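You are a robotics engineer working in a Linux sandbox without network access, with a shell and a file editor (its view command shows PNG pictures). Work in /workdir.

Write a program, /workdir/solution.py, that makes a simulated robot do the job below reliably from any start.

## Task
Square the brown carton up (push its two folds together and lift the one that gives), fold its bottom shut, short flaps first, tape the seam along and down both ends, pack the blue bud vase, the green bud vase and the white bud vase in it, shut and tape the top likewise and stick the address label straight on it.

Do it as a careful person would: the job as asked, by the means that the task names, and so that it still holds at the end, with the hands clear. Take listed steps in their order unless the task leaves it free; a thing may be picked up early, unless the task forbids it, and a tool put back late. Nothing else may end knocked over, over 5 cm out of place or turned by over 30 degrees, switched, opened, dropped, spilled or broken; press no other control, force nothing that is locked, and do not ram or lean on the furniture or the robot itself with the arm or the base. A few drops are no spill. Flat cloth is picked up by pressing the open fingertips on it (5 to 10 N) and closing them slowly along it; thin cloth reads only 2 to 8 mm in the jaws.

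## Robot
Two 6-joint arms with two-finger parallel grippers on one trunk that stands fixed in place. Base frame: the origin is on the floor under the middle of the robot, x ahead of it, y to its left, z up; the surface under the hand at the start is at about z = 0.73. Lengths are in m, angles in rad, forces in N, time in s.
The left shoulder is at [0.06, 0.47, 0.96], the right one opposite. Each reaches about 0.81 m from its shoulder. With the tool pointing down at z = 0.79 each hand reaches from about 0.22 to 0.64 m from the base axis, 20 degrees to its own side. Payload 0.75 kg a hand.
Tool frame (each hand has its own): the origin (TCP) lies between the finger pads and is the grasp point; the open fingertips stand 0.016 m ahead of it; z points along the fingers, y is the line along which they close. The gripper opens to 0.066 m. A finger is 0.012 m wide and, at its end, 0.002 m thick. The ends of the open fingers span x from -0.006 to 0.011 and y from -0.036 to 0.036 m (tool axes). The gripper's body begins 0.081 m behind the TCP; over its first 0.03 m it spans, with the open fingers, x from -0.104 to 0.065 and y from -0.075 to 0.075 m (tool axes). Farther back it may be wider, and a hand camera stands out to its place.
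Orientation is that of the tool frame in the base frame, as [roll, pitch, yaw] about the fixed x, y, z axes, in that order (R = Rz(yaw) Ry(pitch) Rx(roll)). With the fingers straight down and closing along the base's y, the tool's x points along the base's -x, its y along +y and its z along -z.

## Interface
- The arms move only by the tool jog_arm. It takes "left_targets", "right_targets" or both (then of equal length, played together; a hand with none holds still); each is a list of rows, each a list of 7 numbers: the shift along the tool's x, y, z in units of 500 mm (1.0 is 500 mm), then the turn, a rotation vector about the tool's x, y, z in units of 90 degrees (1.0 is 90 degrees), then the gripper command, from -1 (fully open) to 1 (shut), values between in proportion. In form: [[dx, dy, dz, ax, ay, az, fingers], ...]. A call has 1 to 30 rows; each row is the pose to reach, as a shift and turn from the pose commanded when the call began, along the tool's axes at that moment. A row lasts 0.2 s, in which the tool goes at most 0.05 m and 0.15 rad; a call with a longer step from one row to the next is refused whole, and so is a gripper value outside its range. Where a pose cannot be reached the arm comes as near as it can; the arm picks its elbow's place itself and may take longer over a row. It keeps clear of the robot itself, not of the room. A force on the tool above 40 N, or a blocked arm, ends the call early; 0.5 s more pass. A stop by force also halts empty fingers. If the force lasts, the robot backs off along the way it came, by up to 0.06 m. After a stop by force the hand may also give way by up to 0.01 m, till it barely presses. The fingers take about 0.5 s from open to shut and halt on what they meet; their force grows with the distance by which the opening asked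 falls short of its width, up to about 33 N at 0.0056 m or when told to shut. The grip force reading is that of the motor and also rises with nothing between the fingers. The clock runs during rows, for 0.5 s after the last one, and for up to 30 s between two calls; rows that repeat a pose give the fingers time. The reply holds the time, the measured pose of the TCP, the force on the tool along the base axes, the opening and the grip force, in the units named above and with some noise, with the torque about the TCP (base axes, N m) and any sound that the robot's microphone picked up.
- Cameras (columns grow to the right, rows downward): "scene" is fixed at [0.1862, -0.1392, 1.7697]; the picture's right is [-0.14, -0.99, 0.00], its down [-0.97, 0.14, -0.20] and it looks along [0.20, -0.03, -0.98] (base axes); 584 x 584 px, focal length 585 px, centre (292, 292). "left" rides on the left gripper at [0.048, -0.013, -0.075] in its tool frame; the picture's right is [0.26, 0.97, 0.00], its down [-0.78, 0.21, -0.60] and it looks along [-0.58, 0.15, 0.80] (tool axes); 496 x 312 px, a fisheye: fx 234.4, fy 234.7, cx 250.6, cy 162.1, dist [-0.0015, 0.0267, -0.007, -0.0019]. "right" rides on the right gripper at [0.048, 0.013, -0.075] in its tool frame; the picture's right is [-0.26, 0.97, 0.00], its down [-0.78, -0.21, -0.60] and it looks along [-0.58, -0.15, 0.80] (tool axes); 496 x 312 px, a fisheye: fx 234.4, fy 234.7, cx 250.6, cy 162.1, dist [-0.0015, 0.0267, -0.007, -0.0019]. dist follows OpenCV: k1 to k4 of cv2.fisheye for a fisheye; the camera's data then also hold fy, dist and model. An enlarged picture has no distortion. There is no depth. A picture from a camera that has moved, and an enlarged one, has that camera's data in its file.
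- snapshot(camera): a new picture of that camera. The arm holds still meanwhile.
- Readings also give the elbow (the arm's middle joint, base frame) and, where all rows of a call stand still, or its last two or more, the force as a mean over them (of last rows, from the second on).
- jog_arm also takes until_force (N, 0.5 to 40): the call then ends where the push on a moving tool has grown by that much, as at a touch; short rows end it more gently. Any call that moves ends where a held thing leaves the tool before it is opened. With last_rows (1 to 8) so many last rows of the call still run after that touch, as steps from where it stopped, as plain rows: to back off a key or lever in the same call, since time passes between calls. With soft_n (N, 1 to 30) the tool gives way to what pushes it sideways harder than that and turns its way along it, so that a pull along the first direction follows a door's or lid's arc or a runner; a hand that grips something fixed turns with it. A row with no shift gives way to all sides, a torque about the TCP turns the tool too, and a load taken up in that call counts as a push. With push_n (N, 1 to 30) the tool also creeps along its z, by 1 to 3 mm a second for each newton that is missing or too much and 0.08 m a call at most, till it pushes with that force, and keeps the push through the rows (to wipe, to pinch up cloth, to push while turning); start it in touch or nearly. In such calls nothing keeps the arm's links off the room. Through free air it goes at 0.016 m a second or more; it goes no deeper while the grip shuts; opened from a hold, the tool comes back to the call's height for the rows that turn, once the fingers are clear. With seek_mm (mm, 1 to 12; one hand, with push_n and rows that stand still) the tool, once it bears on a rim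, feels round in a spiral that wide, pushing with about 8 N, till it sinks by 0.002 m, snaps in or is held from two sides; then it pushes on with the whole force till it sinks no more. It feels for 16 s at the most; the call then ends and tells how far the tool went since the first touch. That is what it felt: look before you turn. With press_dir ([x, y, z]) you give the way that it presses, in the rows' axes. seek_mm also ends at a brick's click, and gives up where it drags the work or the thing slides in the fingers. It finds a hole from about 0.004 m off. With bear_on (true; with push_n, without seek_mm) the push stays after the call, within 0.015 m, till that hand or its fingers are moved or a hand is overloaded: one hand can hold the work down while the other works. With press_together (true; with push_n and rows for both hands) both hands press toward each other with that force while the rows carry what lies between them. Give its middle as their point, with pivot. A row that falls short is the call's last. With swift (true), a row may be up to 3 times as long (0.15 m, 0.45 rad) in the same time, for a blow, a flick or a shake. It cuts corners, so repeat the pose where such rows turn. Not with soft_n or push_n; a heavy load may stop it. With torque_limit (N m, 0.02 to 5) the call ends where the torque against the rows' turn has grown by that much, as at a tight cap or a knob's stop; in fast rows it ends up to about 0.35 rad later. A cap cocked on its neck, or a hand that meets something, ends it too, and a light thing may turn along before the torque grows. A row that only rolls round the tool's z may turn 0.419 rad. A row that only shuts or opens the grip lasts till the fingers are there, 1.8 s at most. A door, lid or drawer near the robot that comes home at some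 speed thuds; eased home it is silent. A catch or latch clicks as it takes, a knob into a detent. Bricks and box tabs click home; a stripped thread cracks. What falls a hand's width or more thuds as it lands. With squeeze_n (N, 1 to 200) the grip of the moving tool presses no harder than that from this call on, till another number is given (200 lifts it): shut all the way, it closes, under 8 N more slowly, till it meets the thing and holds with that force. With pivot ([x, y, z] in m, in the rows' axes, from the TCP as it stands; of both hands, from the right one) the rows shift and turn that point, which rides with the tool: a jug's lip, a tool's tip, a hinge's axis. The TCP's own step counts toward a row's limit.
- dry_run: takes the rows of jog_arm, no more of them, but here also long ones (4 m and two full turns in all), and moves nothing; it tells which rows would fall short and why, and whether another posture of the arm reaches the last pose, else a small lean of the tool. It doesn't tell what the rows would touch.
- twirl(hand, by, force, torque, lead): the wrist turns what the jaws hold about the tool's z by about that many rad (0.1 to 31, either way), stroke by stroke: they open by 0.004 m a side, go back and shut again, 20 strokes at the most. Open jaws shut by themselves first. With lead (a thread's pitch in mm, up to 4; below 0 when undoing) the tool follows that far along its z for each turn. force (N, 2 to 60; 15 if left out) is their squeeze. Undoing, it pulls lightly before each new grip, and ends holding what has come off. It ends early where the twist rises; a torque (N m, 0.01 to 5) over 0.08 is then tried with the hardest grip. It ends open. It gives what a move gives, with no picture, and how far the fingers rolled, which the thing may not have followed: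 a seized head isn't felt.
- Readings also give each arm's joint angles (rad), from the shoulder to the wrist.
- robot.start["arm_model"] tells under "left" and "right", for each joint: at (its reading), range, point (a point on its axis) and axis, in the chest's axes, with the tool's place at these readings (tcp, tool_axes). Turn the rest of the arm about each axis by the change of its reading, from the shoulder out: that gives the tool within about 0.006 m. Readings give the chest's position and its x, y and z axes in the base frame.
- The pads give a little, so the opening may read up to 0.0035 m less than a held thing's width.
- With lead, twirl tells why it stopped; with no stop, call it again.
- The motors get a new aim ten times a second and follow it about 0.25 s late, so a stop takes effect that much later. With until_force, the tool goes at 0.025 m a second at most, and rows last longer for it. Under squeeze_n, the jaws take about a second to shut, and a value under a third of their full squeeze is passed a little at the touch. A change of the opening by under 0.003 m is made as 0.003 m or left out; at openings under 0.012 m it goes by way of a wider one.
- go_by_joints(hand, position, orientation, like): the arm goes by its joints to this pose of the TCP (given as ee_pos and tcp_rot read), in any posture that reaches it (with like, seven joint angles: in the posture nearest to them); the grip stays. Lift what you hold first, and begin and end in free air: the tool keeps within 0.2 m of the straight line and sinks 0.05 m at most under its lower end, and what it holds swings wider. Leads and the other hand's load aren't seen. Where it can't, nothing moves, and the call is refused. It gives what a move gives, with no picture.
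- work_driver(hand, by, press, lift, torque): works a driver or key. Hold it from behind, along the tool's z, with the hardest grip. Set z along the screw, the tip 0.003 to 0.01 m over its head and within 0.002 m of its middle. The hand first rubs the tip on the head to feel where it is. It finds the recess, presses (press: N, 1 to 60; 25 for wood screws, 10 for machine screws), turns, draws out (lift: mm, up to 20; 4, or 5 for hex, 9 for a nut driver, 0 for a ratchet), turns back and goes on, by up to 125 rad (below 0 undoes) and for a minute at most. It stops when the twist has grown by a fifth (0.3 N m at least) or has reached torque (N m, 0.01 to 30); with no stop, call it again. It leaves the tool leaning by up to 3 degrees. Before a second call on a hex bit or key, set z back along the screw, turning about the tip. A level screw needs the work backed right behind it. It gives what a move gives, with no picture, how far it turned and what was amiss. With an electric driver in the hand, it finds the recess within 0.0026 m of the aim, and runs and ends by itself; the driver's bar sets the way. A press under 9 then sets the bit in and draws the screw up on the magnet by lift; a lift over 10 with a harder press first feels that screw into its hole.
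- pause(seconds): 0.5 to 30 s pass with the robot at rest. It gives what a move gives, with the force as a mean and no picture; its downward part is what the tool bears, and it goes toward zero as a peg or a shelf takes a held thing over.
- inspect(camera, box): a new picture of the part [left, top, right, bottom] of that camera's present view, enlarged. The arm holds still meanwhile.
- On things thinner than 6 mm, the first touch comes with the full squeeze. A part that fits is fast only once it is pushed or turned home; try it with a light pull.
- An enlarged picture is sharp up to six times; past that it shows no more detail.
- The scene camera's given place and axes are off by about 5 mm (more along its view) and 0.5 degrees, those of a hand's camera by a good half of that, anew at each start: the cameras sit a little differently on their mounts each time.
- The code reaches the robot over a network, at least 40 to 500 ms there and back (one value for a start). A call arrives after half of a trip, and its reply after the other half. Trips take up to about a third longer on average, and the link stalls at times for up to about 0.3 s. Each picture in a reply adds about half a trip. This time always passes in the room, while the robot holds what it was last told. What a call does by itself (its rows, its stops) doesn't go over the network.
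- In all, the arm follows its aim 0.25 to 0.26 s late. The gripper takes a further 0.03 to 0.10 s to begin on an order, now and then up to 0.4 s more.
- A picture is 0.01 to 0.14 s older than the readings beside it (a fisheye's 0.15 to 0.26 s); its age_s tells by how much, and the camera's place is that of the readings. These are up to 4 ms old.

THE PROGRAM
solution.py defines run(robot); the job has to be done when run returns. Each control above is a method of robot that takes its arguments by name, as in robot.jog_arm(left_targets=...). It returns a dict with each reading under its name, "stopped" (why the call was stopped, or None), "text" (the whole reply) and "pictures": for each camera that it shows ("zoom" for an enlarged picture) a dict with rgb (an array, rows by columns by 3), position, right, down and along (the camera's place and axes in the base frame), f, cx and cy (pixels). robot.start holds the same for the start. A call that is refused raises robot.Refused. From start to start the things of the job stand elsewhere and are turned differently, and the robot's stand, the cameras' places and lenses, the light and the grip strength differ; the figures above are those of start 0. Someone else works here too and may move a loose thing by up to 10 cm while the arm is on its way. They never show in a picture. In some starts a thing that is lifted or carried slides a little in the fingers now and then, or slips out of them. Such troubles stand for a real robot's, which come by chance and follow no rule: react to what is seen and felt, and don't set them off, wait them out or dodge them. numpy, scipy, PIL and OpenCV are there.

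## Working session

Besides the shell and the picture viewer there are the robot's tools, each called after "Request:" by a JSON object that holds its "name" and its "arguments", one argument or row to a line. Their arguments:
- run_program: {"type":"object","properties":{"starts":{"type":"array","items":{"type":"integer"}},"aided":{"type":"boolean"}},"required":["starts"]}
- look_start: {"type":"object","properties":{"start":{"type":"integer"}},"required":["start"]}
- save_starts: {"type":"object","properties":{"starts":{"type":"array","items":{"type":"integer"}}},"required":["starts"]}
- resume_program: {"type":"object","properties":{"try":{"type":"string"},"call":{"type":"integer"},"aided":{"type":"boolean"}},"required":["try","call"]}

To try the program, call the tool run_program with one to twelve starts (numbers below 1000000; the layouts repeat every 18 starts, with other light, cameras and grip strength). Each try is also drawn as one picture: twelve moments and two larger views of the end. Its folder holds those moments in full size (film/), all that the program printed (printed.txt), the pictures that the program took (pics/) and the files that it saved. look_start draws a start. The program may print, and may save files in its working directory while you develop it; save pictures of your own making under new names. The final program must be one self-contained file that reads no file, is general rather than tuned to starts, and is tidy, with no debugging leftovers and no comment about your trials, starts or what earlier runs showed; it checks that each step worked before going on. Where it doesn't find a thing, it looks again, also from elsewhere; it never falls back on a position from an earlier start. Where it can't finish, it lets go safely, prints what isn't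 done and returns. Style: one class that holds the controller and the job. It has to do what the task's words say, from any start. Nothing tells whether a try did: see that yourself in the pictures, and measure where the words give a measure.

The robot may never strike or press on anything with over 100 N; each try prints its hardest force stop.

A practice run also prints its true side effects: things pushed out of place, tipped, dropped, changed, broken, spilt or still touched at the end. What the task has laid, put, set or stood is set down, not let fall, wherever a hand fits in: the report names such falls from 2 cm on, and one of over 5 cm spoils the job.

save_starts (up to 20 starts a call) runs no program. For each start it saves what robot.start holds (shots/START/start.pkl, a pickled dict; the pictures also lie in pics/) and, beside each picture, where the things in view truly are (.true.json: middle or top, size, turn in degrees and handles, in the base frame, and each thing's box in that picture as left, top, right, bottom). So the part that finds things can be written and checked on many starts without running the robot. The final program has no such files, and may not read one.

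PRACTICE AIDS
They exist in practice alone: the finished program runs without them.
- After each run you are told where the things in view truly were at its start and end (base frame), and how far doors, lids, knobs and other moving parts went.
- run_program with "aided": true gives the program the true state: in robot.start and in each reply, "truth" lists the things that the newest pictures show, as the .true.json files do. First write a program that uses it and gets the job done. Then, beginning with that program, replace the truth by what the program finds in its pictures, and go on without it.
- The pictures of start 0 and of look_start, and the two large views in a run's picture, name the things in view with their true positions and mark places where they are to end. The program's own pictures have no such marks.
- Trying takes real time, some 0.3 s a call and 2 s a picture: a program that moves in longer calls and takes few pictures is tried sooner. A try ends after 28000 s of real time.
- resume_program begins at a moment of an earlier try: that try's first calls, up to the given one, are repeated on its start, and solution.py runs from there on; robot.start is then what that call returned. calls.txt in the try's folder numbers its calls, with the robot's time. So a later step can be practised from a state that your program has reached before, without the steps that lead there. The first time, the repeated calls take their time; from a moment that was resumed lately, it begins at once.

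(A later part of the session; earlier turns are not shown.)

```bash
cd /workdir/src && cat 5_moves.py
```

```text
# ---------------------------------------------------------------- the room, and hand poses for the steps

TABLE_BLOCK = (pose([0.6, 0, TABLE - 0.1]), np.array([0.45, 1.5, 0.1]))
EASEL = (pose([0.736, 0, 0.837], spin(1, 29 * DEG)), np.array([0.05, 1.5, 0.15]))
# The robot's platform and the arms' feet, with the distance that it keeps from them.
BODY = [(pose([-0.03, 0, 0.7]), np.array([0.218, 0.62, 0.116])),
        (pose([0.06, 0.47, 0.87]), np.array([0.075, 0.075, 0.1])),
        (pose([0.06, -0.47, 0.87]), np.array([0.075, 0.075, 0.1]))]
PARK = {side: postures(side, pose(SHOULDER[side] + 0.25 * toward(SIGN[side] * 1.1) + 0.04 * Z,
                                  tool(SIGN[side] * 1.1, 90)))[0] for side in SIDES}


def viewpoints(side, target, distance, pitches):
    """Easy postures in which a hand's camera has a point in the free upper part of its picture, from farther if need be."""
    found = []
    for stretch, drop in ((1, 0), (1.15, 7), (1.3, 15), (1.45, 22)):
        sight = MOUNT[side] + stretch * distance * unit([-0.36, -0.09 * SIGN[side], 0.93])
        for turn, pitch, roll in itertools.product(range(-60, 61, 20), pitches, range(-135, 181, 45)):
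            R = tool(bearing(target - SHOULDER[side]) + turn * DEG, pitch - drop, roll)
            found += [q for q in postures(side, pose(target - R @ sight, R))[:1] if ease(q) > 0.15 and abs(q[3]) < 1.7]
        if len(found) > 30:
            break
    return np.array(found).reshape(-1, 6)


def spare(points, blocks):
    return min(block_distance(block, points).min() for block in blocks)


def leeway(side, poses, opening, blocks):
    """How much an arm has to spare along poses, among the blocks and in its joints (a radian counts as 0.1 m)."""
    qs = easiest(side, poses)
    if qs is None:
        return -1.0
    return min(0.1 * ease(qs), room(side, qs, blocks, hand_points(side, opening)).min())


def best_of(candidates, margins):
    """The candidate whose least margin is the greatest, and that margin."""
    best = (None, -np.inf)
    for candidate in candidates:
        least = np.inf
        for margin in margins(candidate):
            least = min(least, margin)
            if least <= best[1]:
                break
        else:
            best = (candidate, least)
    return best


# Squaring. The floor frame lies on the table under the lower long wall; x runs from the left fold to the right one.

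def floor_frame(place):
    skew = place[3] if len(place) > 3 else FLAT_SKEW
    return level(*(place[:2] - HALF_W * np.cos(skew) * toward(place[2])[:2]), TABLE, place[2])


def skewed(place, skew):
    """The place (x, y, yaw, skew) that a lying carton has when it is opened so far."""
    return np.array([*apply(floor_frame(place), HALF_W * np.cos(skew) * X)[:2], place[2], skew])


def backstop(roll, u, height, pitch=56):
    """The shut left hand behind the left fold."""
    return tip_at([u, 0, height], tool(0, pitch, roll), 0.002)


def backstop_way(G, roll):
    return [G @ backstop(roll, *spot) for spot in ((-0.112, 0.1), (-0.115, 0), (-0.1, 0), (-0.106, 0.011, 46), (-0.125, 0.1))]


def lifter(u, height, pitch=72):
    """The open right hand with its lower fingertip at the right fold."""
    return tip_at([u, 0, height], tool(np.pi, pitch, 90), 0.002, -WIDE / 2)


def raising(degrees, pitch=72):
    """The right hand on the arc that the right fold takes as the carton opens."""
    radius = 2 * HALF_W - np.interp(degrees, [2, 20], [0, 0.001])
    height = np.interp(degrees, [2, 20], [0.005, CARD]) + radius * np.sin(degrees * DEG)
    return lifter(0.0985 + radius * np.cos(degrees * DEG), height, pitch)


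def bending(degrees, gap=0.0):
    """Past square the fold would bite the finger in it, so the other finger goes on, on the upper wall."""
    spot = [0.033 + 2 * HALF_W * np.cos(degrees * DEG), 0, 2 * CARD + 2 * HALF_W * np.sin(degrees * DEG) + gap]
    return tip_at(spot, tool(np.pi, 96, 90), 0.002, WIDE / 2)


def raising_push(degrees):
    """The push on that fold: against the creases, and along the wall so that the carton neither tips nor slides off."""
    c, s = np.cos(degrees * DEG), np.sin(degrees * DEG)
    across = np.interp(degrees, [2, 25, 70, 128, 135], [0, 3, 5, 6, 8])
    along = np.interp(degrees, [2, 6, 25, 45, 75, 88, 100, 120], [9, 16, 15, 11, 7, 22, 22, 9])
    return across * np.array([-s, 0, c]) - along * np.array([c, 0, s])


def holding(roll, degrees):
    """The left hand's pose and push while the carton opens; it leans back to keep clear of the rising wall."""
    part = np.interp(degrees, [50, 90], [0, 1])
    return (backstop(roll, -0.1015 - 0.003 * part, 0.002 + 0.009 * part, 56 - 10 * part), np.array([4, 0, -1]))


def dragging(place, height):
    """The open right hand upright on the flat carton."""
    return level(*place[:2], TABLE, place[2]) @ tip_at([0.025, 0, height], tool(np.pi / 2, 90))


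def dragging_way(place, site):
    """That hand's poses and pushes. The carton turns with it only while it slides, so it also runs in small circles."""
    parts = np.linspace(0, 1, 13 + int(abs(site[2] - place[2]) / (1.3 * DEG)))[:, None]
    phase = np.arange(len(parts))[:, None] * np.pi / 4
    radius = min(0.007, 0.05 * abs(site[2] - place[2])) * np.minimum(1, np.minimum(phase, phase[::-1]) / np.pi)
    places = place + np.minimum(1.15 * parts, 1) * (site - place) + radius * (np.cos(phase) * X + np.sin(phase) * Y)
    pulls = 2.5 * unit(np.diff(places, axis=0) * [1, 1, 0])
    return [(dragging(spot, 0.0095), pull - 6 * Z) for spot, pull in zip(places[1:], pulls)]


def pinching(hinge, heading, pitch, roll=-90):
    """The right hand on a long flap that points toward it."""
    R = tool(heading, pitch, roll)
    return pose(hinge - R[:, 2] * (0.022 + TIP), R)


def standing_way(tube, frame, roll):
    """That hand's poses on the way to the lying carton's upper flap (four), till the carton stands in a frame, and away."""
    hinge = apply(lying(*tube), [HALF_W * np.cos(tube[3]), HALF_W * np.sin(tube[3]) + CARD / 2, LONG_H])
    end = apply(frame, [0, -HALF_W - CARD / 2, LONG_H - 0.0005])
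    heading, turned, top = tube[2] + np.pi / 2, bearing(-frame[:3, 1]), max(end[2], 0.86) + 0.073
    back = 0.05 * toward(heading)
    spots = [(hinge + offset, heading, 30) for offset in (0.06 * Z - back, -0.008 * Z - back, -0.008 * Z, 0 * Z)]
    spots += [([*hinge[:2], top], heading, 70), ([*end[:2], top], turned, 97), (end, turned, 95), (end + 0.09 * Z, turned, 85)]
    return [pinching(*spot, roll) for spot in spots]


OPENING_POSES = [lifter(0.255, 0), *map(raising, (20, 45, 70, 90)), *map(bending, (90, 112, 135))]
FLAT_POINTS = grid(np.linspace(-0.165, 0.165, 12), np.linspace(-0.114, 0.114, 9), [0.006])
LEANING_POINTS = grid(np.linspace(0, 0.13, 8), np.linspace(-0.114, 0.114, 11), [0]) @ spin(1, 136 * DEG) + [-0.103, 0, 0]


def squaring_margins(place, site, blocks):
    """Yields the margins (m) that dragging the flat carton from its place to a site and squaring it there would have."""
    G = floor_frame(site)
    yield 0.03 - 0.01 * norm(site[:2] - place[:2]) - 0.002 * abs(site[2] - place[2])
    flat = apply(level(*site[:2], TABLE, site[2]), FLAT_POINTS)
    yield min(flat[:, 0].min() - 0.2, apply(G, [[-0.115, 0, 0], [0.25, 0, 0]])[:, 0].min() - 0.28)
    yield spare(np.vstack([flat, apply(G, LEANING_POINTS)]), blocks)
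    yield max(leeway('left', backstop_way(G, roll), 0, blocks) for roll in (-90, 90))
    yield leeway('right', [G @ T for T in OPENING_POSES], WIDE, blocks)
    hinge, heading = apply(G, [0, -LONG_H, 0.135]), site[2] + np.pi / 2
    yield leeway('right', [pinching(hinge - toward(heading) * back, heading, 30) for back in (0.05, 0)], WIDE, blocks)
    way = [spare(apply(level(*p[:2], TABLE, p[2]), FLAT_POINTS), blocks) for p in np.linspace(place, site, 6)]
    yield min(way) if min(way) < way[0] - 0.002 else np.inf


def best_site(ranges, favourite, margins):
    """The site (x, y, yaw) with the best margins, on a grid and then on a finer one round its best."""
    sites = grid(*ranges)
    site, _ = best_of(sites[np.argsort(norm((sites - favourite) * [1, 1, 0.1]))], margins)
    return best_of(site + grid(*[np.array([0, -1, 1, -2, 2]) * (values[1] - values[0]) / 3 for values in ranges]), margins)


def plan_squaring(place, blocks):
    ranges = np.arange(0.34, 0.48, 0.018), np.arange(-0.36, -0.15, 0.018), np.arange(-105, -49, 9) * DEG
    return best_site(ranges, [0.39, -0.28, -1.35], lambda site: squaring_margins(place, site, blocks))




# Flaps, tape and turning over; all in the frame of the standing carton. A waypoint is a pose and a push.

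NEAR, FRONT, FAR, BACK = range(4)
STRADDLE, TWO_TIPS, CLAMP = 0.034, 0.05, 7
WORK_SITE = np.array([0.4, -0.19, 147 * DEG])


def on_flap(flap, degrees, radius, gap):
    """A spot over a flap's outer face, and the push there that bends the flap so far."""
    out, c, s = toward(flap * np.pi / 2), np.cos(degrees * DEG), np.sin(degrees * DEG)
    half, height, width = (HALF_W, LONG_H, 1) if flap % 2 else (HALF_L, SHORT_H, 0.45)
    face, moment = out * c + Z * s, width * np.interp(degrees, [-30, 0, 25, 90, 135], [-0.22, 0, 0.21, 0.35, 0.45])
    spot = out * (half + CARD / 2) + Z * height + (Z * c - out * s) * radius + face * (CARD / 2 + gap)
    return spot, -face * moment / radius


def spreading(side, degrees):
    """A half open hand astride a long flap, its inner finger on the flap."""
    flap, R = (BACK, tool(np.pi, 45)) if side == 'left' else (FRONT, tool(0, 70))
    spot, push = on_flap(flap, degrees, 0.047, -CARD)
    return tip_at(spot + 0.03 * X, R, y=-STRADDLE / 2), push * (degrees < 0)


def folding_short(side, degrees, gap=0.0):
    flap, R = (NEAR, tool(np.pi, 40)) if side == 'left' else (FAR, tool(0, np.interp(degrees, [0, 90], [62, 85]), 90))
    spot, push = on_flap(flap, degrees, 0.045, gap + 0.0025)
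    return tip_at(spot, R), push


def tucking(flap, x, depth, force=0, opening=0.052):
    """The right hand upright astride an end wall, its inner fingertip on the short flap so far from the middle."""
    return tip_at(toward(flap * np.pi / 2) * (x + opening / 2) + [0, -0.002, SHORT_H - depth], tool(0, 90, 90)), -Z * force


def folding_long(side, degrees, gap=0.0):
    flap, R = (BACK, tool(135 * DEG, 40)) if side == 'left' else (FRONT, tool(-90 * DEG, 33))
    spot, push = on_flap(flap, degrees, 0.05, gap + 0.003)
    return tip_at(spot + 0.02 * X, R), push


def holding_down(opening, roll, force, gap=0.0):
    """The left hand with one fingertip on the shut back flap; opened and rolled level, the other is on the front flap."""
    return tip_at([0.02, -0.017, LONG_H + CARD / 2 + gap], tool(135 * DEG, 40, roll), 0.007, opening / 2), -Z * force


def holding_aside(y, gap=0.0, down=0, along=0):
    """The shut left hand on the back flap, lying low and rolled so that the tape gun can pass."""
    return tip_at([0.02, y, LONG_H + CARD / 2 + gap], tool(125 * DEG, 32, -60)), along * X - down * Z


def clamping(side, y, z, gap=0.0, force=0):
    """A shut hand on an end wall."""
    R = tool(-192 * DEG, 48) if side == 'left' else tool(-28 * DEG, 48)
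    return tip_at([-SIGN[side] * (HALF_L + CARD + gap), y, z], R, -0.001), SIGN[side] * force * X


GUN_GRASP, GUN_OPENING = pose([-0.185, 0.0335, -0.009], tool(0, 51, 180)), 0.053
GUN_POINTS = np.vstack([drum(GUN_HUB, (0.055, -0.028), (0.055, 0.028))[::2], grid((0.012, -0.03), (-0.012, 0.03), (-0.028, 0.028)),
                        grid((-0.2, -0.25, -0.3), (0.022, 0.045), (-0.015, 0.015))])


ROLLER_OUT, ROLLER_UP = HALF_L + CARD + 0.012, CARD / 2 + 0.012


def gun_at(x, height, degrees, y=0.0):
    """The upright gun, its roller so high above the long hinges and its handle so far above the way ahead."""
    nose = -np.cos(degrees * DEG) * X - np.sin(degrees * DEG) * Z
    return pose([x, y, LONG_H + height], np.column_stack([nose, np.cross(Y, nose), Y]))


TAPE_WAY = [gun_at(-0.135, 0.05, 100, 0.06), gun_at(-0.125, -0.035, 108), gun_at(-0.1, 0.014, 85), gun_at(-0.04, 0.014, 85),
            gun_at(0.02, 0.014, 83), gun_at(0.06, 0.014, 70), gun_at(0.1, 0.014, 55), gun_at(0.116, -0.044, 30)]
CARTON_ROOM = np.vstack([grid(np.linspace(-0.105, 0.105, 7), (-half, half), [height - LONG_H])
                         for half, height in ((0.07, 0.004), (0.08, 0.04), (0.1, 0.075))])
WORK_POSES = {'left': [[spreading('left', 18), spreading('left', -28)],
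                       [folding_short('left', 0, 0.03), folding_short('left', 95)],
                       [folding_long('left', -10, 0.02), folding_long('left', 90), holding_down(TWO_TIPS, 0, 0), holding_aside(-0.024)],
                       [clamping('left', 0, 0.08, 0.03), clamping('left', 0, 0.02, 0.025), clamping('left', 0, 0.02)]],
              'right': [[folding_short('right', 0, 0.03), tucking(FAR, 0.07, -0.05), tucking(NEAR, 0.07, 0.035)],
                        [folding_long('right', -10, 0.02), folding_long('right', 90)],
                        [clamping('right', 0, 0.08, 0.03), clamping('right', 0, 0.02, 0.025), clamping('right', 0, 0.02)]]}


def work_margins(site, blocks, edge):
    """Yields the margins (m) that the work on the standing carton would have at a site, with the table's edge at x = edge."""
    frames = [standing(site, upright) for upright in (True, False)]
    yield 0.03 - 0.03 * norm(site[:2] - WORK_SITE[:2]) - 0.005 * abs(site[2] - WORK_SITE[2])
    yield apply(frames[0], [HALF_L, HALF_W, 0])[0] - edge + 0.03
    yield spare(apply(frames[0], CARTON_ROOM), blocks)
    for side in SIDES:
        for k, way in enumerate(WORK_POSES[side], 1):
            for frame in frames[:1] if k == len(WORK_POSES[side]) else frames:
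                yield leeway(side, carry(frame, way), STRADDLE, blocks)


def plan_work(blocks, edge):
    ranges = np.arange(0.37, 0.45, 0.015), np.arange(-0.26, -0.15, 0.015), np.arange(130, 165, 6) * DEG
    return best_site(ranges, WORK_SITE, lambda site: work_margins(site, blocks, edge))


# Vases. A vase's frame lies in its foot, x toward the heading of the hand that holds it.

NECK_OPENING = 0.046
VASE_POINTS = drum(0 * Z, (VASE_RADIUS, 0), (VASE_RADIUS, 0.03))[::2]
# Where the vases go: close round the middle, so that the short flaps can be bent down past them. With each: the hand's
# heading and pitches, for its camera to stay inside the flaps, and the side from which the vase is slid into place.
SLOTS = [((-0.021, 0.034), 90, (80, 72, 64), (0.004, -0.007)), ((-0.021, -0.034), -90, (80, 72, 64), (0.004, 0.004)),
         ((0.024, 0.002), -90, (89,), (0.014, 0))]


def on_neck(pitch, back=0.0):
    R = tool(0, pitch)
    return pose(0.0635 * Z - R @ [0.002, 0, 0.008 + back], R)


def vase_frame(foot, heading):
    return level(*foot, heading)


def best_hold(side, foot, pitches, blocks):
    """The heading and pitch with which a hand best takes or leaves a vase, and the margin that it has."""
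    def margins(hold):
        yield 0.03 - 0.004 * abs(wrap(hold[0] - ahead)) - 0.0004 * (pitches[0] - hold[1])
        way = [on_neck(hold[1], 0.06), on_neck(hold[1]), raised(on_neck(hold[1]), 0.035)]
        yield leeway(side, carry(vase_frame(foot, hold[0]), way), NECK_OPENING, blocks)

    ahead = bearing(foot - SHOULDER[side])
    return best_of([(ahead + turn * DEG, pitch) for pitch in pitches for turn in (0, 20, -20, 45, -45, 80, -80)], margins)


def packing_way(slot, skew):
    """The vase's frames in the carton's frame, from above the flaps down into its slot."""
    (x, y), heading, _, (dx, dy) = slot
    floor, turn = CARD - LONG_H, spin(2, (heading + skew) * DEG)
    lean = -np.sign(x) * np.interp(abs(x + dx), [0.02, 0.04], [4, 10]) * DEG
    return [pose([x + dx, y + dy, floor + up], spin(1, lean) @ turn) for up in (0.185, 0.105, 0.05, 0.009)] + [
        pose([x, y, floor + 0.0015], spin(1, -np.sign(x) * 4 * DEG) @ turn)]


def plan_relay(foot, pitch, pitches, board, edge, blocks):
    """A free spot on the board or the table where the left hand can set a vase down for the right one."""
    def margins(spot):
        yield 0.03 - 0.02 * abs(spot[0] - 0.36) - 0.02 * abs(spot[1])
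        inside = -block_distance((board[0], BOARD_HALF + Z), spot)
        yield (inside - 0.012) if inside > 0 else min(-inside - 0.02, spot[0] - edge - 0.02)
        yield spare(spot + 0.02 * Z + VASE_POINTS, blocks) - 0.005
        yield best_hold('right', spot, pitches, blocks)[1]
        yield best_hold('left', spot, (pitch,), blocks)[1]

    spots = grid(np.arange(0.3, 0.48, 0.015), np.arange(-0.12, 0.1, 0.015), [TABLE])
    spots[block_distance(board, spots + 0.005 * Z) < 0, 2] = BOARD_TOP
    return best_of(spots[np.argsort(norm(spots[:, :2] - [0.36, 0]))], margins)


# The label. Its frame lies in its middle, x toward the end that the left hand does not hold.

LABEL_PLACE = level(0, -0.032, LONG_H + CARD / 2, np.pi)
LABEL_OPENING = 0.022


def on_label(skew, pitch, lean, back=0.0, up=0.0):
    """The left hand on the label's end, while the rest leans on the other end. Askew, the hand turns in its pads' plane."""
    tip = spin(1, lean * DEG) @ (-0.068 * X) + spin(1, pitch * DEG) @ (-0.022 * X) + [LABEL_HALF[0] - back, 0, up]
    return tip_at(tip, tool(0, pitch, -90) @ spin(1, skew * DEG))


def peeling_way(skew):
    return [on_label(skew, 28, *spot) for spot in ((0, 0.042, -0.007), (0, 0.002, -0.007), (0,), (20,), (35,), (35, 0.01, 0.03))]


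def sticking_way(skew, pitch):
    return [on_label(skew, pitch, *spot) for spot in ((pitch + 7, 0, 0.03), (pitch + 7,), (25,), (12,), (0,), (0, 0.03, 0.014))]


def pressing(x, y, gap=0.0, force=0):
    """The shut right hand on the label."""
    return tip_at([x, y, gap], tool(150 * DEG, 66), -0.001), -Z * force
```

```bash
cd /workdir/src && cat 6_control.py 7_find.py
```

```text
# ---------------------------------------------------------------- controller and job

class Trouble(Exception):
    """A step did not go as planned."""


# What an arm was last told: the joint readings aimed at, the way each joint last ran, the push and the pose sent for it.
Order = namedtuple('Order', 'aim sense push sent')
COLOURS = ('blue', 'green', 'white')
BOARD_SLIDE = 0.04
NO_PUSH = np.zeros(3)
# What a hand holds: its name, mass, centre of weight and outer points, and the hand's pose in that thing's frame.
Load = namedtuple('Load', 'name mass centre points grasp')
NO_LOAD = Load(None, 0.0, np.zeros(3), np.zeros((0, 3)), np.eye(4))


class Packer:
    def __init__(self, robot):
        self.robot = robot
        self.q, self.opening, self.heard = {}, {}, []
        self.read(robot.start)
        self.errors = np.zeros(len(ERROR_SPREAD))
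        self.order = {side: Order(q, np.zeros(6), NO_PUSH, forward(side, q)) for side, q in self.q.items()}
        self.leads = {side: np.zeros((2, 6)) for side in SIDES}
        self.grip = {side: WIDE for side in SIDES}
        self.load = {side: NO_LOAD for side in SIDES}
        self.whites = {camera: [] for camera in ERRORS}
        self.scene = None
        self.blocks = {'robot': BODY, 'easel': [EASEL], 'unknown': [(pose([0.42, -0.2, TABLE]), np.array([0.2, 0.6, 0.1]))]}
        self.sightings, self.places, self.vases = [], [], {}
        self.tube = self.box = self.board = self.board_home = self.label = self.gun = self.edge = self.site = None
        self.lifted = self.upright = False
        self.begun = set()

    # ------------------------------------------------------------ moving

    def read(self, reply):
        for side in SIDES:
            self.q[side] = np.delete(np.array(reply[side + '_joint angles'], float), 2)
            self.opening[side] = reply[side + '_opening']
        self.heard += re.findall(r'heard:.*', reply['text'])
        return reply

    def offsets(self, side):
        return self.errors[ERRORS[side]][:6]

    def at(self, side):
        return forward(side, self.q[side] + self.offsets(side))

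    def goal(self, side):
        return forward(side, self.order[side].aim + self.offsets(side))

    def next_order(self, side, last, aim, push):
        """The order that brings the soft joints to an aim, against their friction, the weights and a push."""
        sense = np.clip(last.sense + (aim - last.aim) / 0.002, -1, 1)
        sag, bend = (give(side, aim, force, self.load[side][1:3]) for force in (NO_PUSH, push))
        friction = sense * (JOINT_FRICTION + LOAD_FRICTION * np.abs(sag))
        lead = (self.leads[side][0] * (1 - sense) + self.leads[side][1] * (1 + sense)) / 2
        return Order(aim, sense, push, forward(side, np.clip(aim + bend + friction + lead, JOINT_LOW + 0.01, JOINT_HIGH - 0.01)))

    def learn(self, side, run):
        """Corrects the leads of the joints that have just run through free air."""
        miss = np.clip(self.order[side].aim - self.q[side], -0.008, 0.008)
        self.leads[side] += 0.6 * miss * np.array([run < -0.005, run > 0.005])

    def send_by_joints(self, side, order):
        reply = self.read(self.robot.go_by_joints(
            hand=side, position=order.sent[:3, 3].tolist(), like=np.insert(order.aim, 2, 0).tolist(),
            orientation=Rotation.from_matrix(order.sent[:3, :3]).as_euler('xyz').tolist()))
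        self.order[side] = order
        return reply

    def play(self, orders, grips=(), **options):
        """Plays equally long lists of orders as rows. After a stop both arms take up their orders again, once."""
        done, stops, count = 0, 0, len(next(iter(orders.values())))
        before = dict(self.grip)
        self.grip.update(grips)
        openings = {side: np.linspace(before[side], self.grip[side], count + 1)[1:] for side in orders}
        while done < count:
            rows = {}
            for side in orders:
                steps = [inverse(self.order[side].sent) @ order.sent for order in orders[side][done:done + 30]]
                rows[side + '_targets'] = [[*(D[:3, 3] / 0.5).tolist(), *(rotation_vector(D[:3, :3]) / (90 * DEG)).tolist(),
                                            1 - 2 * float(opening) / WIDE] for D, opening in zip(steps, openings[side][done:])]
            reply = self.read(self.robot.jog_arm(**rows, **options))
            short = re.search(r'out of reach.*?row (\d+)', reply['text'])
            row = short or re.search(r'in row (\d+)', reply['text'])
            played = max(int(row.group(1)) - 3 if row else 0, 0) if short or reply['stopped'] else 30
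            done = min(done + played, count)
            if played:
                self.order.update({side: orders[side][done - 1] for side in orders})
            if short or reply['stopped']:
                stops += 1
                for side in SIDES:
                    self.send_by_joints(side, self.order[side])
            if short:
                self.blocks['robot'] = [(T, half + 0.006) for T, half in self.blocks['robot']]
                raise Trouble('an arm fell short of a pose')
            if stops > 1:
                raise Trouble('an arm was stopped: ' + str(reply['stopped']))

    def glide(self, step=0.03, grips=(), free=False, **paths):
        """Moves the hands in step along straight lines through poses, each alone or paired with a force to push with."""
        paths = {side: path if isinstance(path, list) else [path] for side, path in paths.items()}
        poses, pushes = {side: [self.goal(side)] for side in paths}, {side: [self.order[side].push] for side in paths}
        for k in range(max(map(len, paths.values()))):
            ends = {side: split(path[min(k, len(path) - 1)]) for side, path in paths.items()}
            count = 1 + int(max(max(*np.divide(apart(poses[side][-1], T), (step, 0.1)), norm(push - pushes[side][-1]) / 5)
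                                for side, (T, push) in ends.items()))
            for side, (T, push) in ends.items():
                poses[side] += between(poses[side][-1], T, count)
                pushes[side] += list(np.linspace(pushes[side][-1], push, count + 1)[1:])
        orders = {}
        for side in paths:
            qs = follow(side, self.order[side].aim + self.offsets(side), poses[side][1:])
            if qs is None or np.any(qs - self.offsets(side) < JOINT_LOW - 0.1) or np.any(qs - self.offsets(side) > JOINT_HIGH + 0.1):
                raise Trouble(f'the {side} arm cannot reach a pose')
            orders[side] = [self.order[side]]
            for q, push in zip(qs, pushes[side][1:]):
                orders[side].append(self.next_order(side, orders[side][-1], q - self.offsets(side), push))
        self.play(self.in_short_rows(orders), grips)
        for side in paths if free else ():
            self.learn(side, orders[side][-1].aim - orders[side][max(-4, -len(orders[side]))].aim)

    @staticmethod
    def in_short_rows(orders):
        """The orders after the first, with more between them wherever a row would be too long."""
        rows = {side: [] for side in orders}
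        for k in range(1, len(next(iter(orders.values())))):
            count = 1 + int(max(np.divide(apart(way[k - 1].sent, way[k].sent), (0.048, 0.145)).max() for way in orders.values()))
            for side, way in orders.items():
                rows[side] += [way[k]._replace(sent=T) for T in between(way[k - 1].sent, way[k].sent, count)]
        return rows

    def settle(self, step=0.03, grips=(), **paths):
        """Glides through free air and learns from where the joints come to rest."""
        self.glide(step, grips, True, **paths)

    def fingers(self, side, opening, squeeze=200):
        self.grip[side] = opening
        self.play({side: [self.order[side]] * 2}, squeeze_n=squeeze)

    def hold(self, side, name, mass, centre, points, grasp):
        """Notes that a hand holds a thing, whose centre of weight and outer points are given in its own frame."""
        self.load[side] = Load(name, mass, apply(inverse(grasp), centre), apply(inverse(grasp), points), grasp)
        self.blocks.pop(name, None)

    def let_go(self, side, opening):
        self.load[side] = NO_LOAD
        self.glide(**{side: self.goal(side)})
        self.fingers(side, opening)

    def wait(self, seconds):
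        self.read(self.robot.pause(seconds=seconds))

    def obstacles(self, without=()):
        return [block for name, blocks in self.blocks.items() if name not in without for block in blocks]

    def clearances(self, side, qs):
        """Distance of an arm from each obstacle and from the other arm (rows), for postures (columns)."""
        points = np.vstack([hand_points(side, self.grip[side]), self.load[side].points])
        both = [qs if each == side else self.order[each].aim[None] + self.offsets(each) for each in SIDES]
        return np.vstack([room(side, qs, self.obstacles() + [TABLE_BLOCK], points), arm_gap(*both) + 0.01])

    def route(self, side, start, end):
        """Postures to pass on the way to the end, so that the arm comes no nearer to anything than it must."""
        needed = np.minimum(self.clearances(side, np.array([start, end])).min(axis=1), 0.025)

        def slack(stations):
            qs = np.vstack([np.linspace(a, b, 3 + int(np.abs(b - a).max() / 0.06)) for a, b in zip([start] + stations, stations)])
            return (self.clearances(side, qs).min(axis=1) - needed).min()

        def lifted(q, angle):
            return [np.maximum(q - angle * np.eye(6)[1], JOINT_LOW + 0.1)] if angle else []

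        lifts = sorted(itertools.product((0, 0.15, 0.35, 0.6), repeat=2), key=sum)
        best = (-np.inf, None)
        for middle, (first, last) in itertools.product(([], [PARK[side]]), lifts):
            stations = lifted(start, first) + middle + lifted(end, last) + [end]
            best = max(best, (slack(stations), stations), key=lambda pair: pair[0])
            if best[0] > -0.002:
                break
        if best[0] < -0.015:
            raise Trouble(f'the {side} arm finds no free way')
        return best[1]

    def swing(self, side, q, halvings=4):
        """Goes straight by the joints to a posture, in shorter stretches where it is far or the robot refuses."""
        last, reply = self.order[side], None
        if np.abs(q - last.aim).max() < 2.6:
            with suppress(self.robot.Refused):
                reply = self.send_by_joints(side, self.next_order(side, last, q - self.offsets(side), NO_PUSH))
        if reply is None:
            if not halvings:
                raise Trouble(f'the {side} arm cannot change its posture')
            for stop in ((last.aim + self.offsets(side) + q) / 2, q):
                self.swing(side, stop, halvings - 1)
            return
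        if reply['stopped']:
            for each in SIDES:
                self.send_by_joints(each, last if each == side else self.order[each])
            raise Trouble(f'the {side} arm was stopped on its way')
        self.learn(side, self.order[side].aim - last.aim)

    def ferry(self, side, q):
        """Glides gently to a posture along the way that the joints take."""
        start = self.order[side].aim + self.offsets(side)
        self.settle(0.04, **{side: list(forward(side, np.linspace(start, q, 2 + int(np.abs(q - start).max() / 0.09))[1:]))})
        if np.abs(self.q[side] + self.offsets(side) - q).max() > 0.3:
            self.swing(side, q)

    def travel(self, side, q, opening=None):
        if opening is not None and opening != self.grip[side]:
            self.fingers(side, opening)
        for station in self.route(side, self.order[side].aim + self.offsets(side), q):
            (self.ferry if self.load[side].name else self.swing)(side, station)

    def reach(self, side, poses, opening=None):
        """Travels to the first of some poses, in the posture that suits all of them."""
        qs = easiest(side, filled(poses))
        if qs is None or ease(qs) < -0.12:
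            raise Trouble(f'the {side} arm cannot reach the work')
        self.travel(side, qs[0], opening)

    def park(self, *sides):
        for side in sides or SIDES:
            self.travel(side, PARK[side] + self.offsets(side))

    # ------------------------------------------------------------ looking

    def developed(self, picture, camera):
        """A picture as a view, with its camera as it was given."""
        view = dict(picture, camera=camera, q=self.q.get(camera))
        view.update({name: np.array(picture[name], float) for name in ('position', 'right', 'down', 'along')})
        whites = self.whites[camera]
        white = table_colour(view) if len(whites) < (1 if camera == 'scene' else 5) else None
        whites += [] if white is None else [white]
        view['maps'] = tint_maps(view['rgb'], np.median(whites, axis=0) if whites else np.ones(3))
        return view

    def snapshot(self, camera):
        if camera != 'scene':
            self.wait(0.5)
        return self.developed(self.robot.snapshot(camera=camera)['pictures'][camera], camera)

    def zoom(self, centre, half):
        """The scene camera's enlarged view of so much round a point."""
        size = np.array(self.scene['rgb'].shape[1::-1])
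        span = min(half * self.scene['f'] / norm(centre - self.scene['position']), size.min() / 2)
        middle = np.clip(project(self.scene, np.asarray(centre)), span, size - span)
        box = [int(v) for v in (*(middle - span), *(middle + span))]
        return self.developed(self.robot.inspect(camera='scene', box=box)['pictures']['zoom'], 'scene')

    def true(self, *views):
        return [corrected(view, self.errors) for view in views]

    def tour(self, side, target, distance, count, pitches=(40, 55, 70, 85), facing=Z):
        """Yields a hand's views of a point, from the nearest good posture on through postures far from each other."""
        qs = viewpoints(side, np.asarray(target), distance, pitches)
        if len(qs):
            sights = unit(apply(forward(side, qs), MOUNT[side][None])[:, 0] - target)
            qs = qs[(self.clearances(side, qs).min(axis=0) > 0.035) & (sights @ facing > 0.4)]
        weights = np.array([2, 2, 2, 1, 1.5, 0.6])
        gaps = norm((qs - self.q[side]) * weights) if len(qs) else []
        for k in range(min(count, len(qs))):
            q = qs[np.argmax(gaps) if k else np.argmin(gaps)]
            gaps = np.minimum(gaps if k else np.inf, norm((qs - q) * weights))
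            self.travel(side, q, None if self.load[side].name else WIDE)
            yield self.snapshot(side)

    # ------------------------------------------------------------ finding things

    def find_flat(self, guess=(0.42, -0.22, -np.pi / 2), reach=0.28):
        """Place of the flat carton, and the scene view that shows it."""
        self.scene = self.snapshot('scene')
        place, score = seek(self.true(self.scene), 'brown', flat_shape, guess, reach, np.arange(-90, 90, 4) * DEG, 0.006)
        view = self.zoom([*place[:2], TABLE], 0.24)
        place, share, _ = refine(self.true(view), 'brown', flat_shape, place, [0.02, 0.02, 0.1])
        if score < 0.2 or share < 0.4:
            raise Trouble('the flat carton was not found')
        return place, view

    def measure_flat(self, count):
        """Finds the flat carton and calibrates the arms and cameras on it."""
        self.park()
        place, view = self.find_flat()
        for _ in range(3):
            views, first = [view], place
            for side in SIDES:
                views += self.tour(side, [*place[:2], TABLE], 0.34, count)
                self.park(side)
            place, view = self.find_flat(first, 0.14)
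            if norm(place[:2] - first[:2]) < 0.003 and abs(place[2] - first[2]) < DEG:
                break
        else:
            raise Trouble('the flat carton does not keep still')
        for _ in range(2):
            traced = [(view, len(self.places), trace_flat(*self.true(view), place)) for view in views]
            sightings = self.sightings + [sighting for sighting in traced if sighting[2] is not None]
            self.errors, places = calibrate(sightings, self.places + [place], self.errors)
            place = places[-1]
        self.sightings, self.places = sightings, places
        if min(sum(view['camera'] == side for view, _, _ in sightings) for side in SIDES) < 3:
            raise Trouble('the hands did not see enough of the flat carton')
        self.note_tube([*place, FLAT_SKEW])

    def search(self, what, side, centre, distance, fit):
        """Looks at a region with the scene camera and with a hand from one place after another, till the fit succeeds."""
        views = [self.zoom(centre, 0.25)]
        for view in self.tour(side, centre, distance, 4, (60, 72, 85)):
            views.append(view)
            found = fit(self.true(*views))
            if found is not None:
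                return found
        raise Trouble(what + ' was not found')

    def ground(self, points):
        """Height of what a vase would stand on at these points."""
        over_board = block_distance(board_blocks(self.board)[0], points * [1, 1, 0] + BOARD_TOP * Z) < 0.001
        return np.where(over_board, BOARD_TOP, TABLE)

    def note_vase(self, colour, foot):
        self.vases[colour], self.blocks[colour] = foot, vase_blocks(foot)

    def find_vases(self, colours):
        """Finds the board and the vases that are still to be packed."""
        def fit(views):
            board, score = seek(views, 'wood', board_shape, [0.38, 0.08, 0], 0.22, np.arange(0, 180, 5) * DEG)
            self.board, share, _ = refine(views, 'wood', board_shape, board, [0.02, 0.02, 0.1])
            feet = [seek_vase(views, colour, np.array([*board[:2], BOARD_TOP]), 0.2, self.ground) for colour in colours]
            return feet if score > 0.2 and share > 0.4 and all(foot is not None for foot in feet) else None

        for colour, foot in zip(colours, self.search('a vase', 'left', [0.38, 0.08, BOARD_TOP], 0.32, fit)):
            self.note_vase(colour, foot)
        self.blocks['board'] = board_blocks(self.board)

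    def find_label(self):
        def fit(views):
            feeder, _ = seek(views, 'navy', feeder_shape, [0.55, 0.05, 0], 0.25, np.arange(-45, 45, 6) * DEG, 0.005)
            label, score = seek(views, 'paper', label_shape, feeder * [1, 1, 0], 0.045, np.arange(-60, 61, 4) * DEG, 0.003)
            label, share, _ = refine(views, 'paper', label_shape, label, [0.02, 0.02, 0.1], (0.006, 0.003))
            return label if score > 0.18 and share > 0.4 else None

        guess = (0.53, 0.06) if self.label is None else self.label[:2]
        self.label = self.search('the label', 'left', [*guess, LABEL_Z], 0.28, fit)
        self.blocks['feeder'] = feeder_blocks(self.label)

    def find_gun(self):
        def fit(views):
            gun, score = seek(views, 'red', gun_shape, [0.56, -0.62, 0], 0.22, np.arange(-60, 61, 4) * DEG)
            gun, share, hits = refine(views, 'red', gun_shape, gun, [0.02, 0.02, 0.1])
            return gun if score > 0.2 and share > 0.4 and hits > 40 else None

        self.gun = self.search('the tape gun', 'right', [0.42, -0.58, GUN_Z], 0.36, fit)
        self.blocks['gun'] = gun_blocks(self.gun)

    def note_carton(self, solids, place):
        self.blocks['carton'] = carton_blocks(solids, level(*place[:2], TABLE, place[2]))

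    def note_tube(self, tube):
        self.tube = np.array(tube)
        self.note_carton(tube_shape(self.tube, self.upright), self.tube)

    def find_tube(self):
        """Measures the opened carton as it lies, from the scene camera and the right hand."""
        guess, shape = self.tube, partial(tube_shape, shut=self.upright)
        self.park('left')
        views = [*self.tour('right', [*guess[:2], 0.79], 0.36, 2, (35, 50))]
        self.park('right')
        views.append(self.zoom([*guess[:2], 0.8], 0.3))
        fits = []
        for skew in np.array([90] if self.upright else [90, 65, 40, 20, 5]) * DEG:
            start, _ = seek(self.true(views[-1]), 'brown', shape, skewed(guess, skew), 0.12, np.arange(-40, 41, 4) * DEG, 0.005)
            fits.append(refine(self.true(*views), 'brown', shape, start, [0.02, 0.02, 0.1, 0.3], (0.02, 0.012, 0.006, 0.003)))
            if fits[-1][1] > 0.7:
                break
        tube, share, _ = max(fits, key=lambda fit: fit[1])
        self.note('tube', tube[:2], tube[2:] / DEG, share)  # dev
        if share < 0.4:
            raise Trouble('the lying carton was not found')
        self.note_tube(tube)

    def measure_tube(self):
        """Measures the lying carton, however far it has been opened."""
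        if self.lifted:
            self.find_tube()
            self.lifted = self.tube[3] > 5 * DEG
        if not self.lifted:
            self.measure_flat(3)

    def lies_still(self):
        view = self.true(self.zoom([*self.tube[:2], TABLE], 0.24))
        now, share, _ = refine(view, 'brown', lambda p: tube_shape([*p, self.tube[3]], False), self.tube[:3], [0.02, 0.02, 0.1],
                               (0.02, 0.01, 0.004))
        return share > 0.5 and norm(now[:2] - self.tube[:2]) < 0.005 and abs(now[2] - self.tube[2]) < 2 * DEG

    def note_box(self, place, short, long):
        """Notes where the carton is expected to stand, square, with its short and long flaps at these angles."""
        self.box = np.array([*place[:3], np.pi / 2, *np.array([short, long, short, long]) * DEG])
        self.note_carton(box_shape(self.box, self.upright), self.box)

    def fit_box(self, views, guess, reaches=(0.015, 0.008, 0.004, 0.003)):
        spread = [0.02, 0.02, 0.1, 0.05] + [0.15] * 4
        return refine(views, 'brown', lambda p: box_shape(p, self.upright), guess, spread, reaches)[:2]

    def find_box(self):
        """Measures the standing carton near where it is expected, from the scene camera and both hands."""
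        self.park()
        centre = standing(self.box, self.upright)[:3, 3] + 0.03 * Z
        views = [self.zoom(centre, 0.25)]
        guess, _ = seek(self.true(*views), 'brown', lambda p: box_shape(p, self.upright), self.box, 0.12, np.arange(-40, 41, 4) * DEG)
        self.note_carton(box_shape(guess, self.upright), guess)
        for side in SIDES:
            views += self.tour(side, standing(guess, self.upright)[:3, 3], 0.36, 1, (40, 50, 60))
            self.park(side)
        box, share = self.fit_box(self.true(*views), guess)
        self.note('box', box[:2], box[2:] / DEG, share)  # dev
        if share < 0.5:
            raise Trouble('the standing carton was not found')
        self.box = box
        self.note_carton(box_shape(box, self.upright), box)

    def follow_box(self, angles=None):
        """Checks with the scene camera that the carton has shifted little, and gives its frame as it stands now."""
        self.box[4:] = self.box[4:] if angles is None else np.array(angles) * DEG
        view = self.true(self.zoom(standing(self.box, self.upright)[:3, 3], 0.22))
        now, share = self.fit_box(view, self.box, (0.015, 0.008, 0.004))
        self.note('still', (now - self.box)[:2] * 1000, (now - self.box)[2:] / DEG, share)  # dev
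        if share < 0.45 or norm(now[:2] - self.box[:2]) > 0.018 or abs(now[2] - self.box[2]) > 8 * DEG:
            raise Trouble('the carton has been moved')
        self.box[:3] = now[:3]
        return standing(self.box, self.upright)
```

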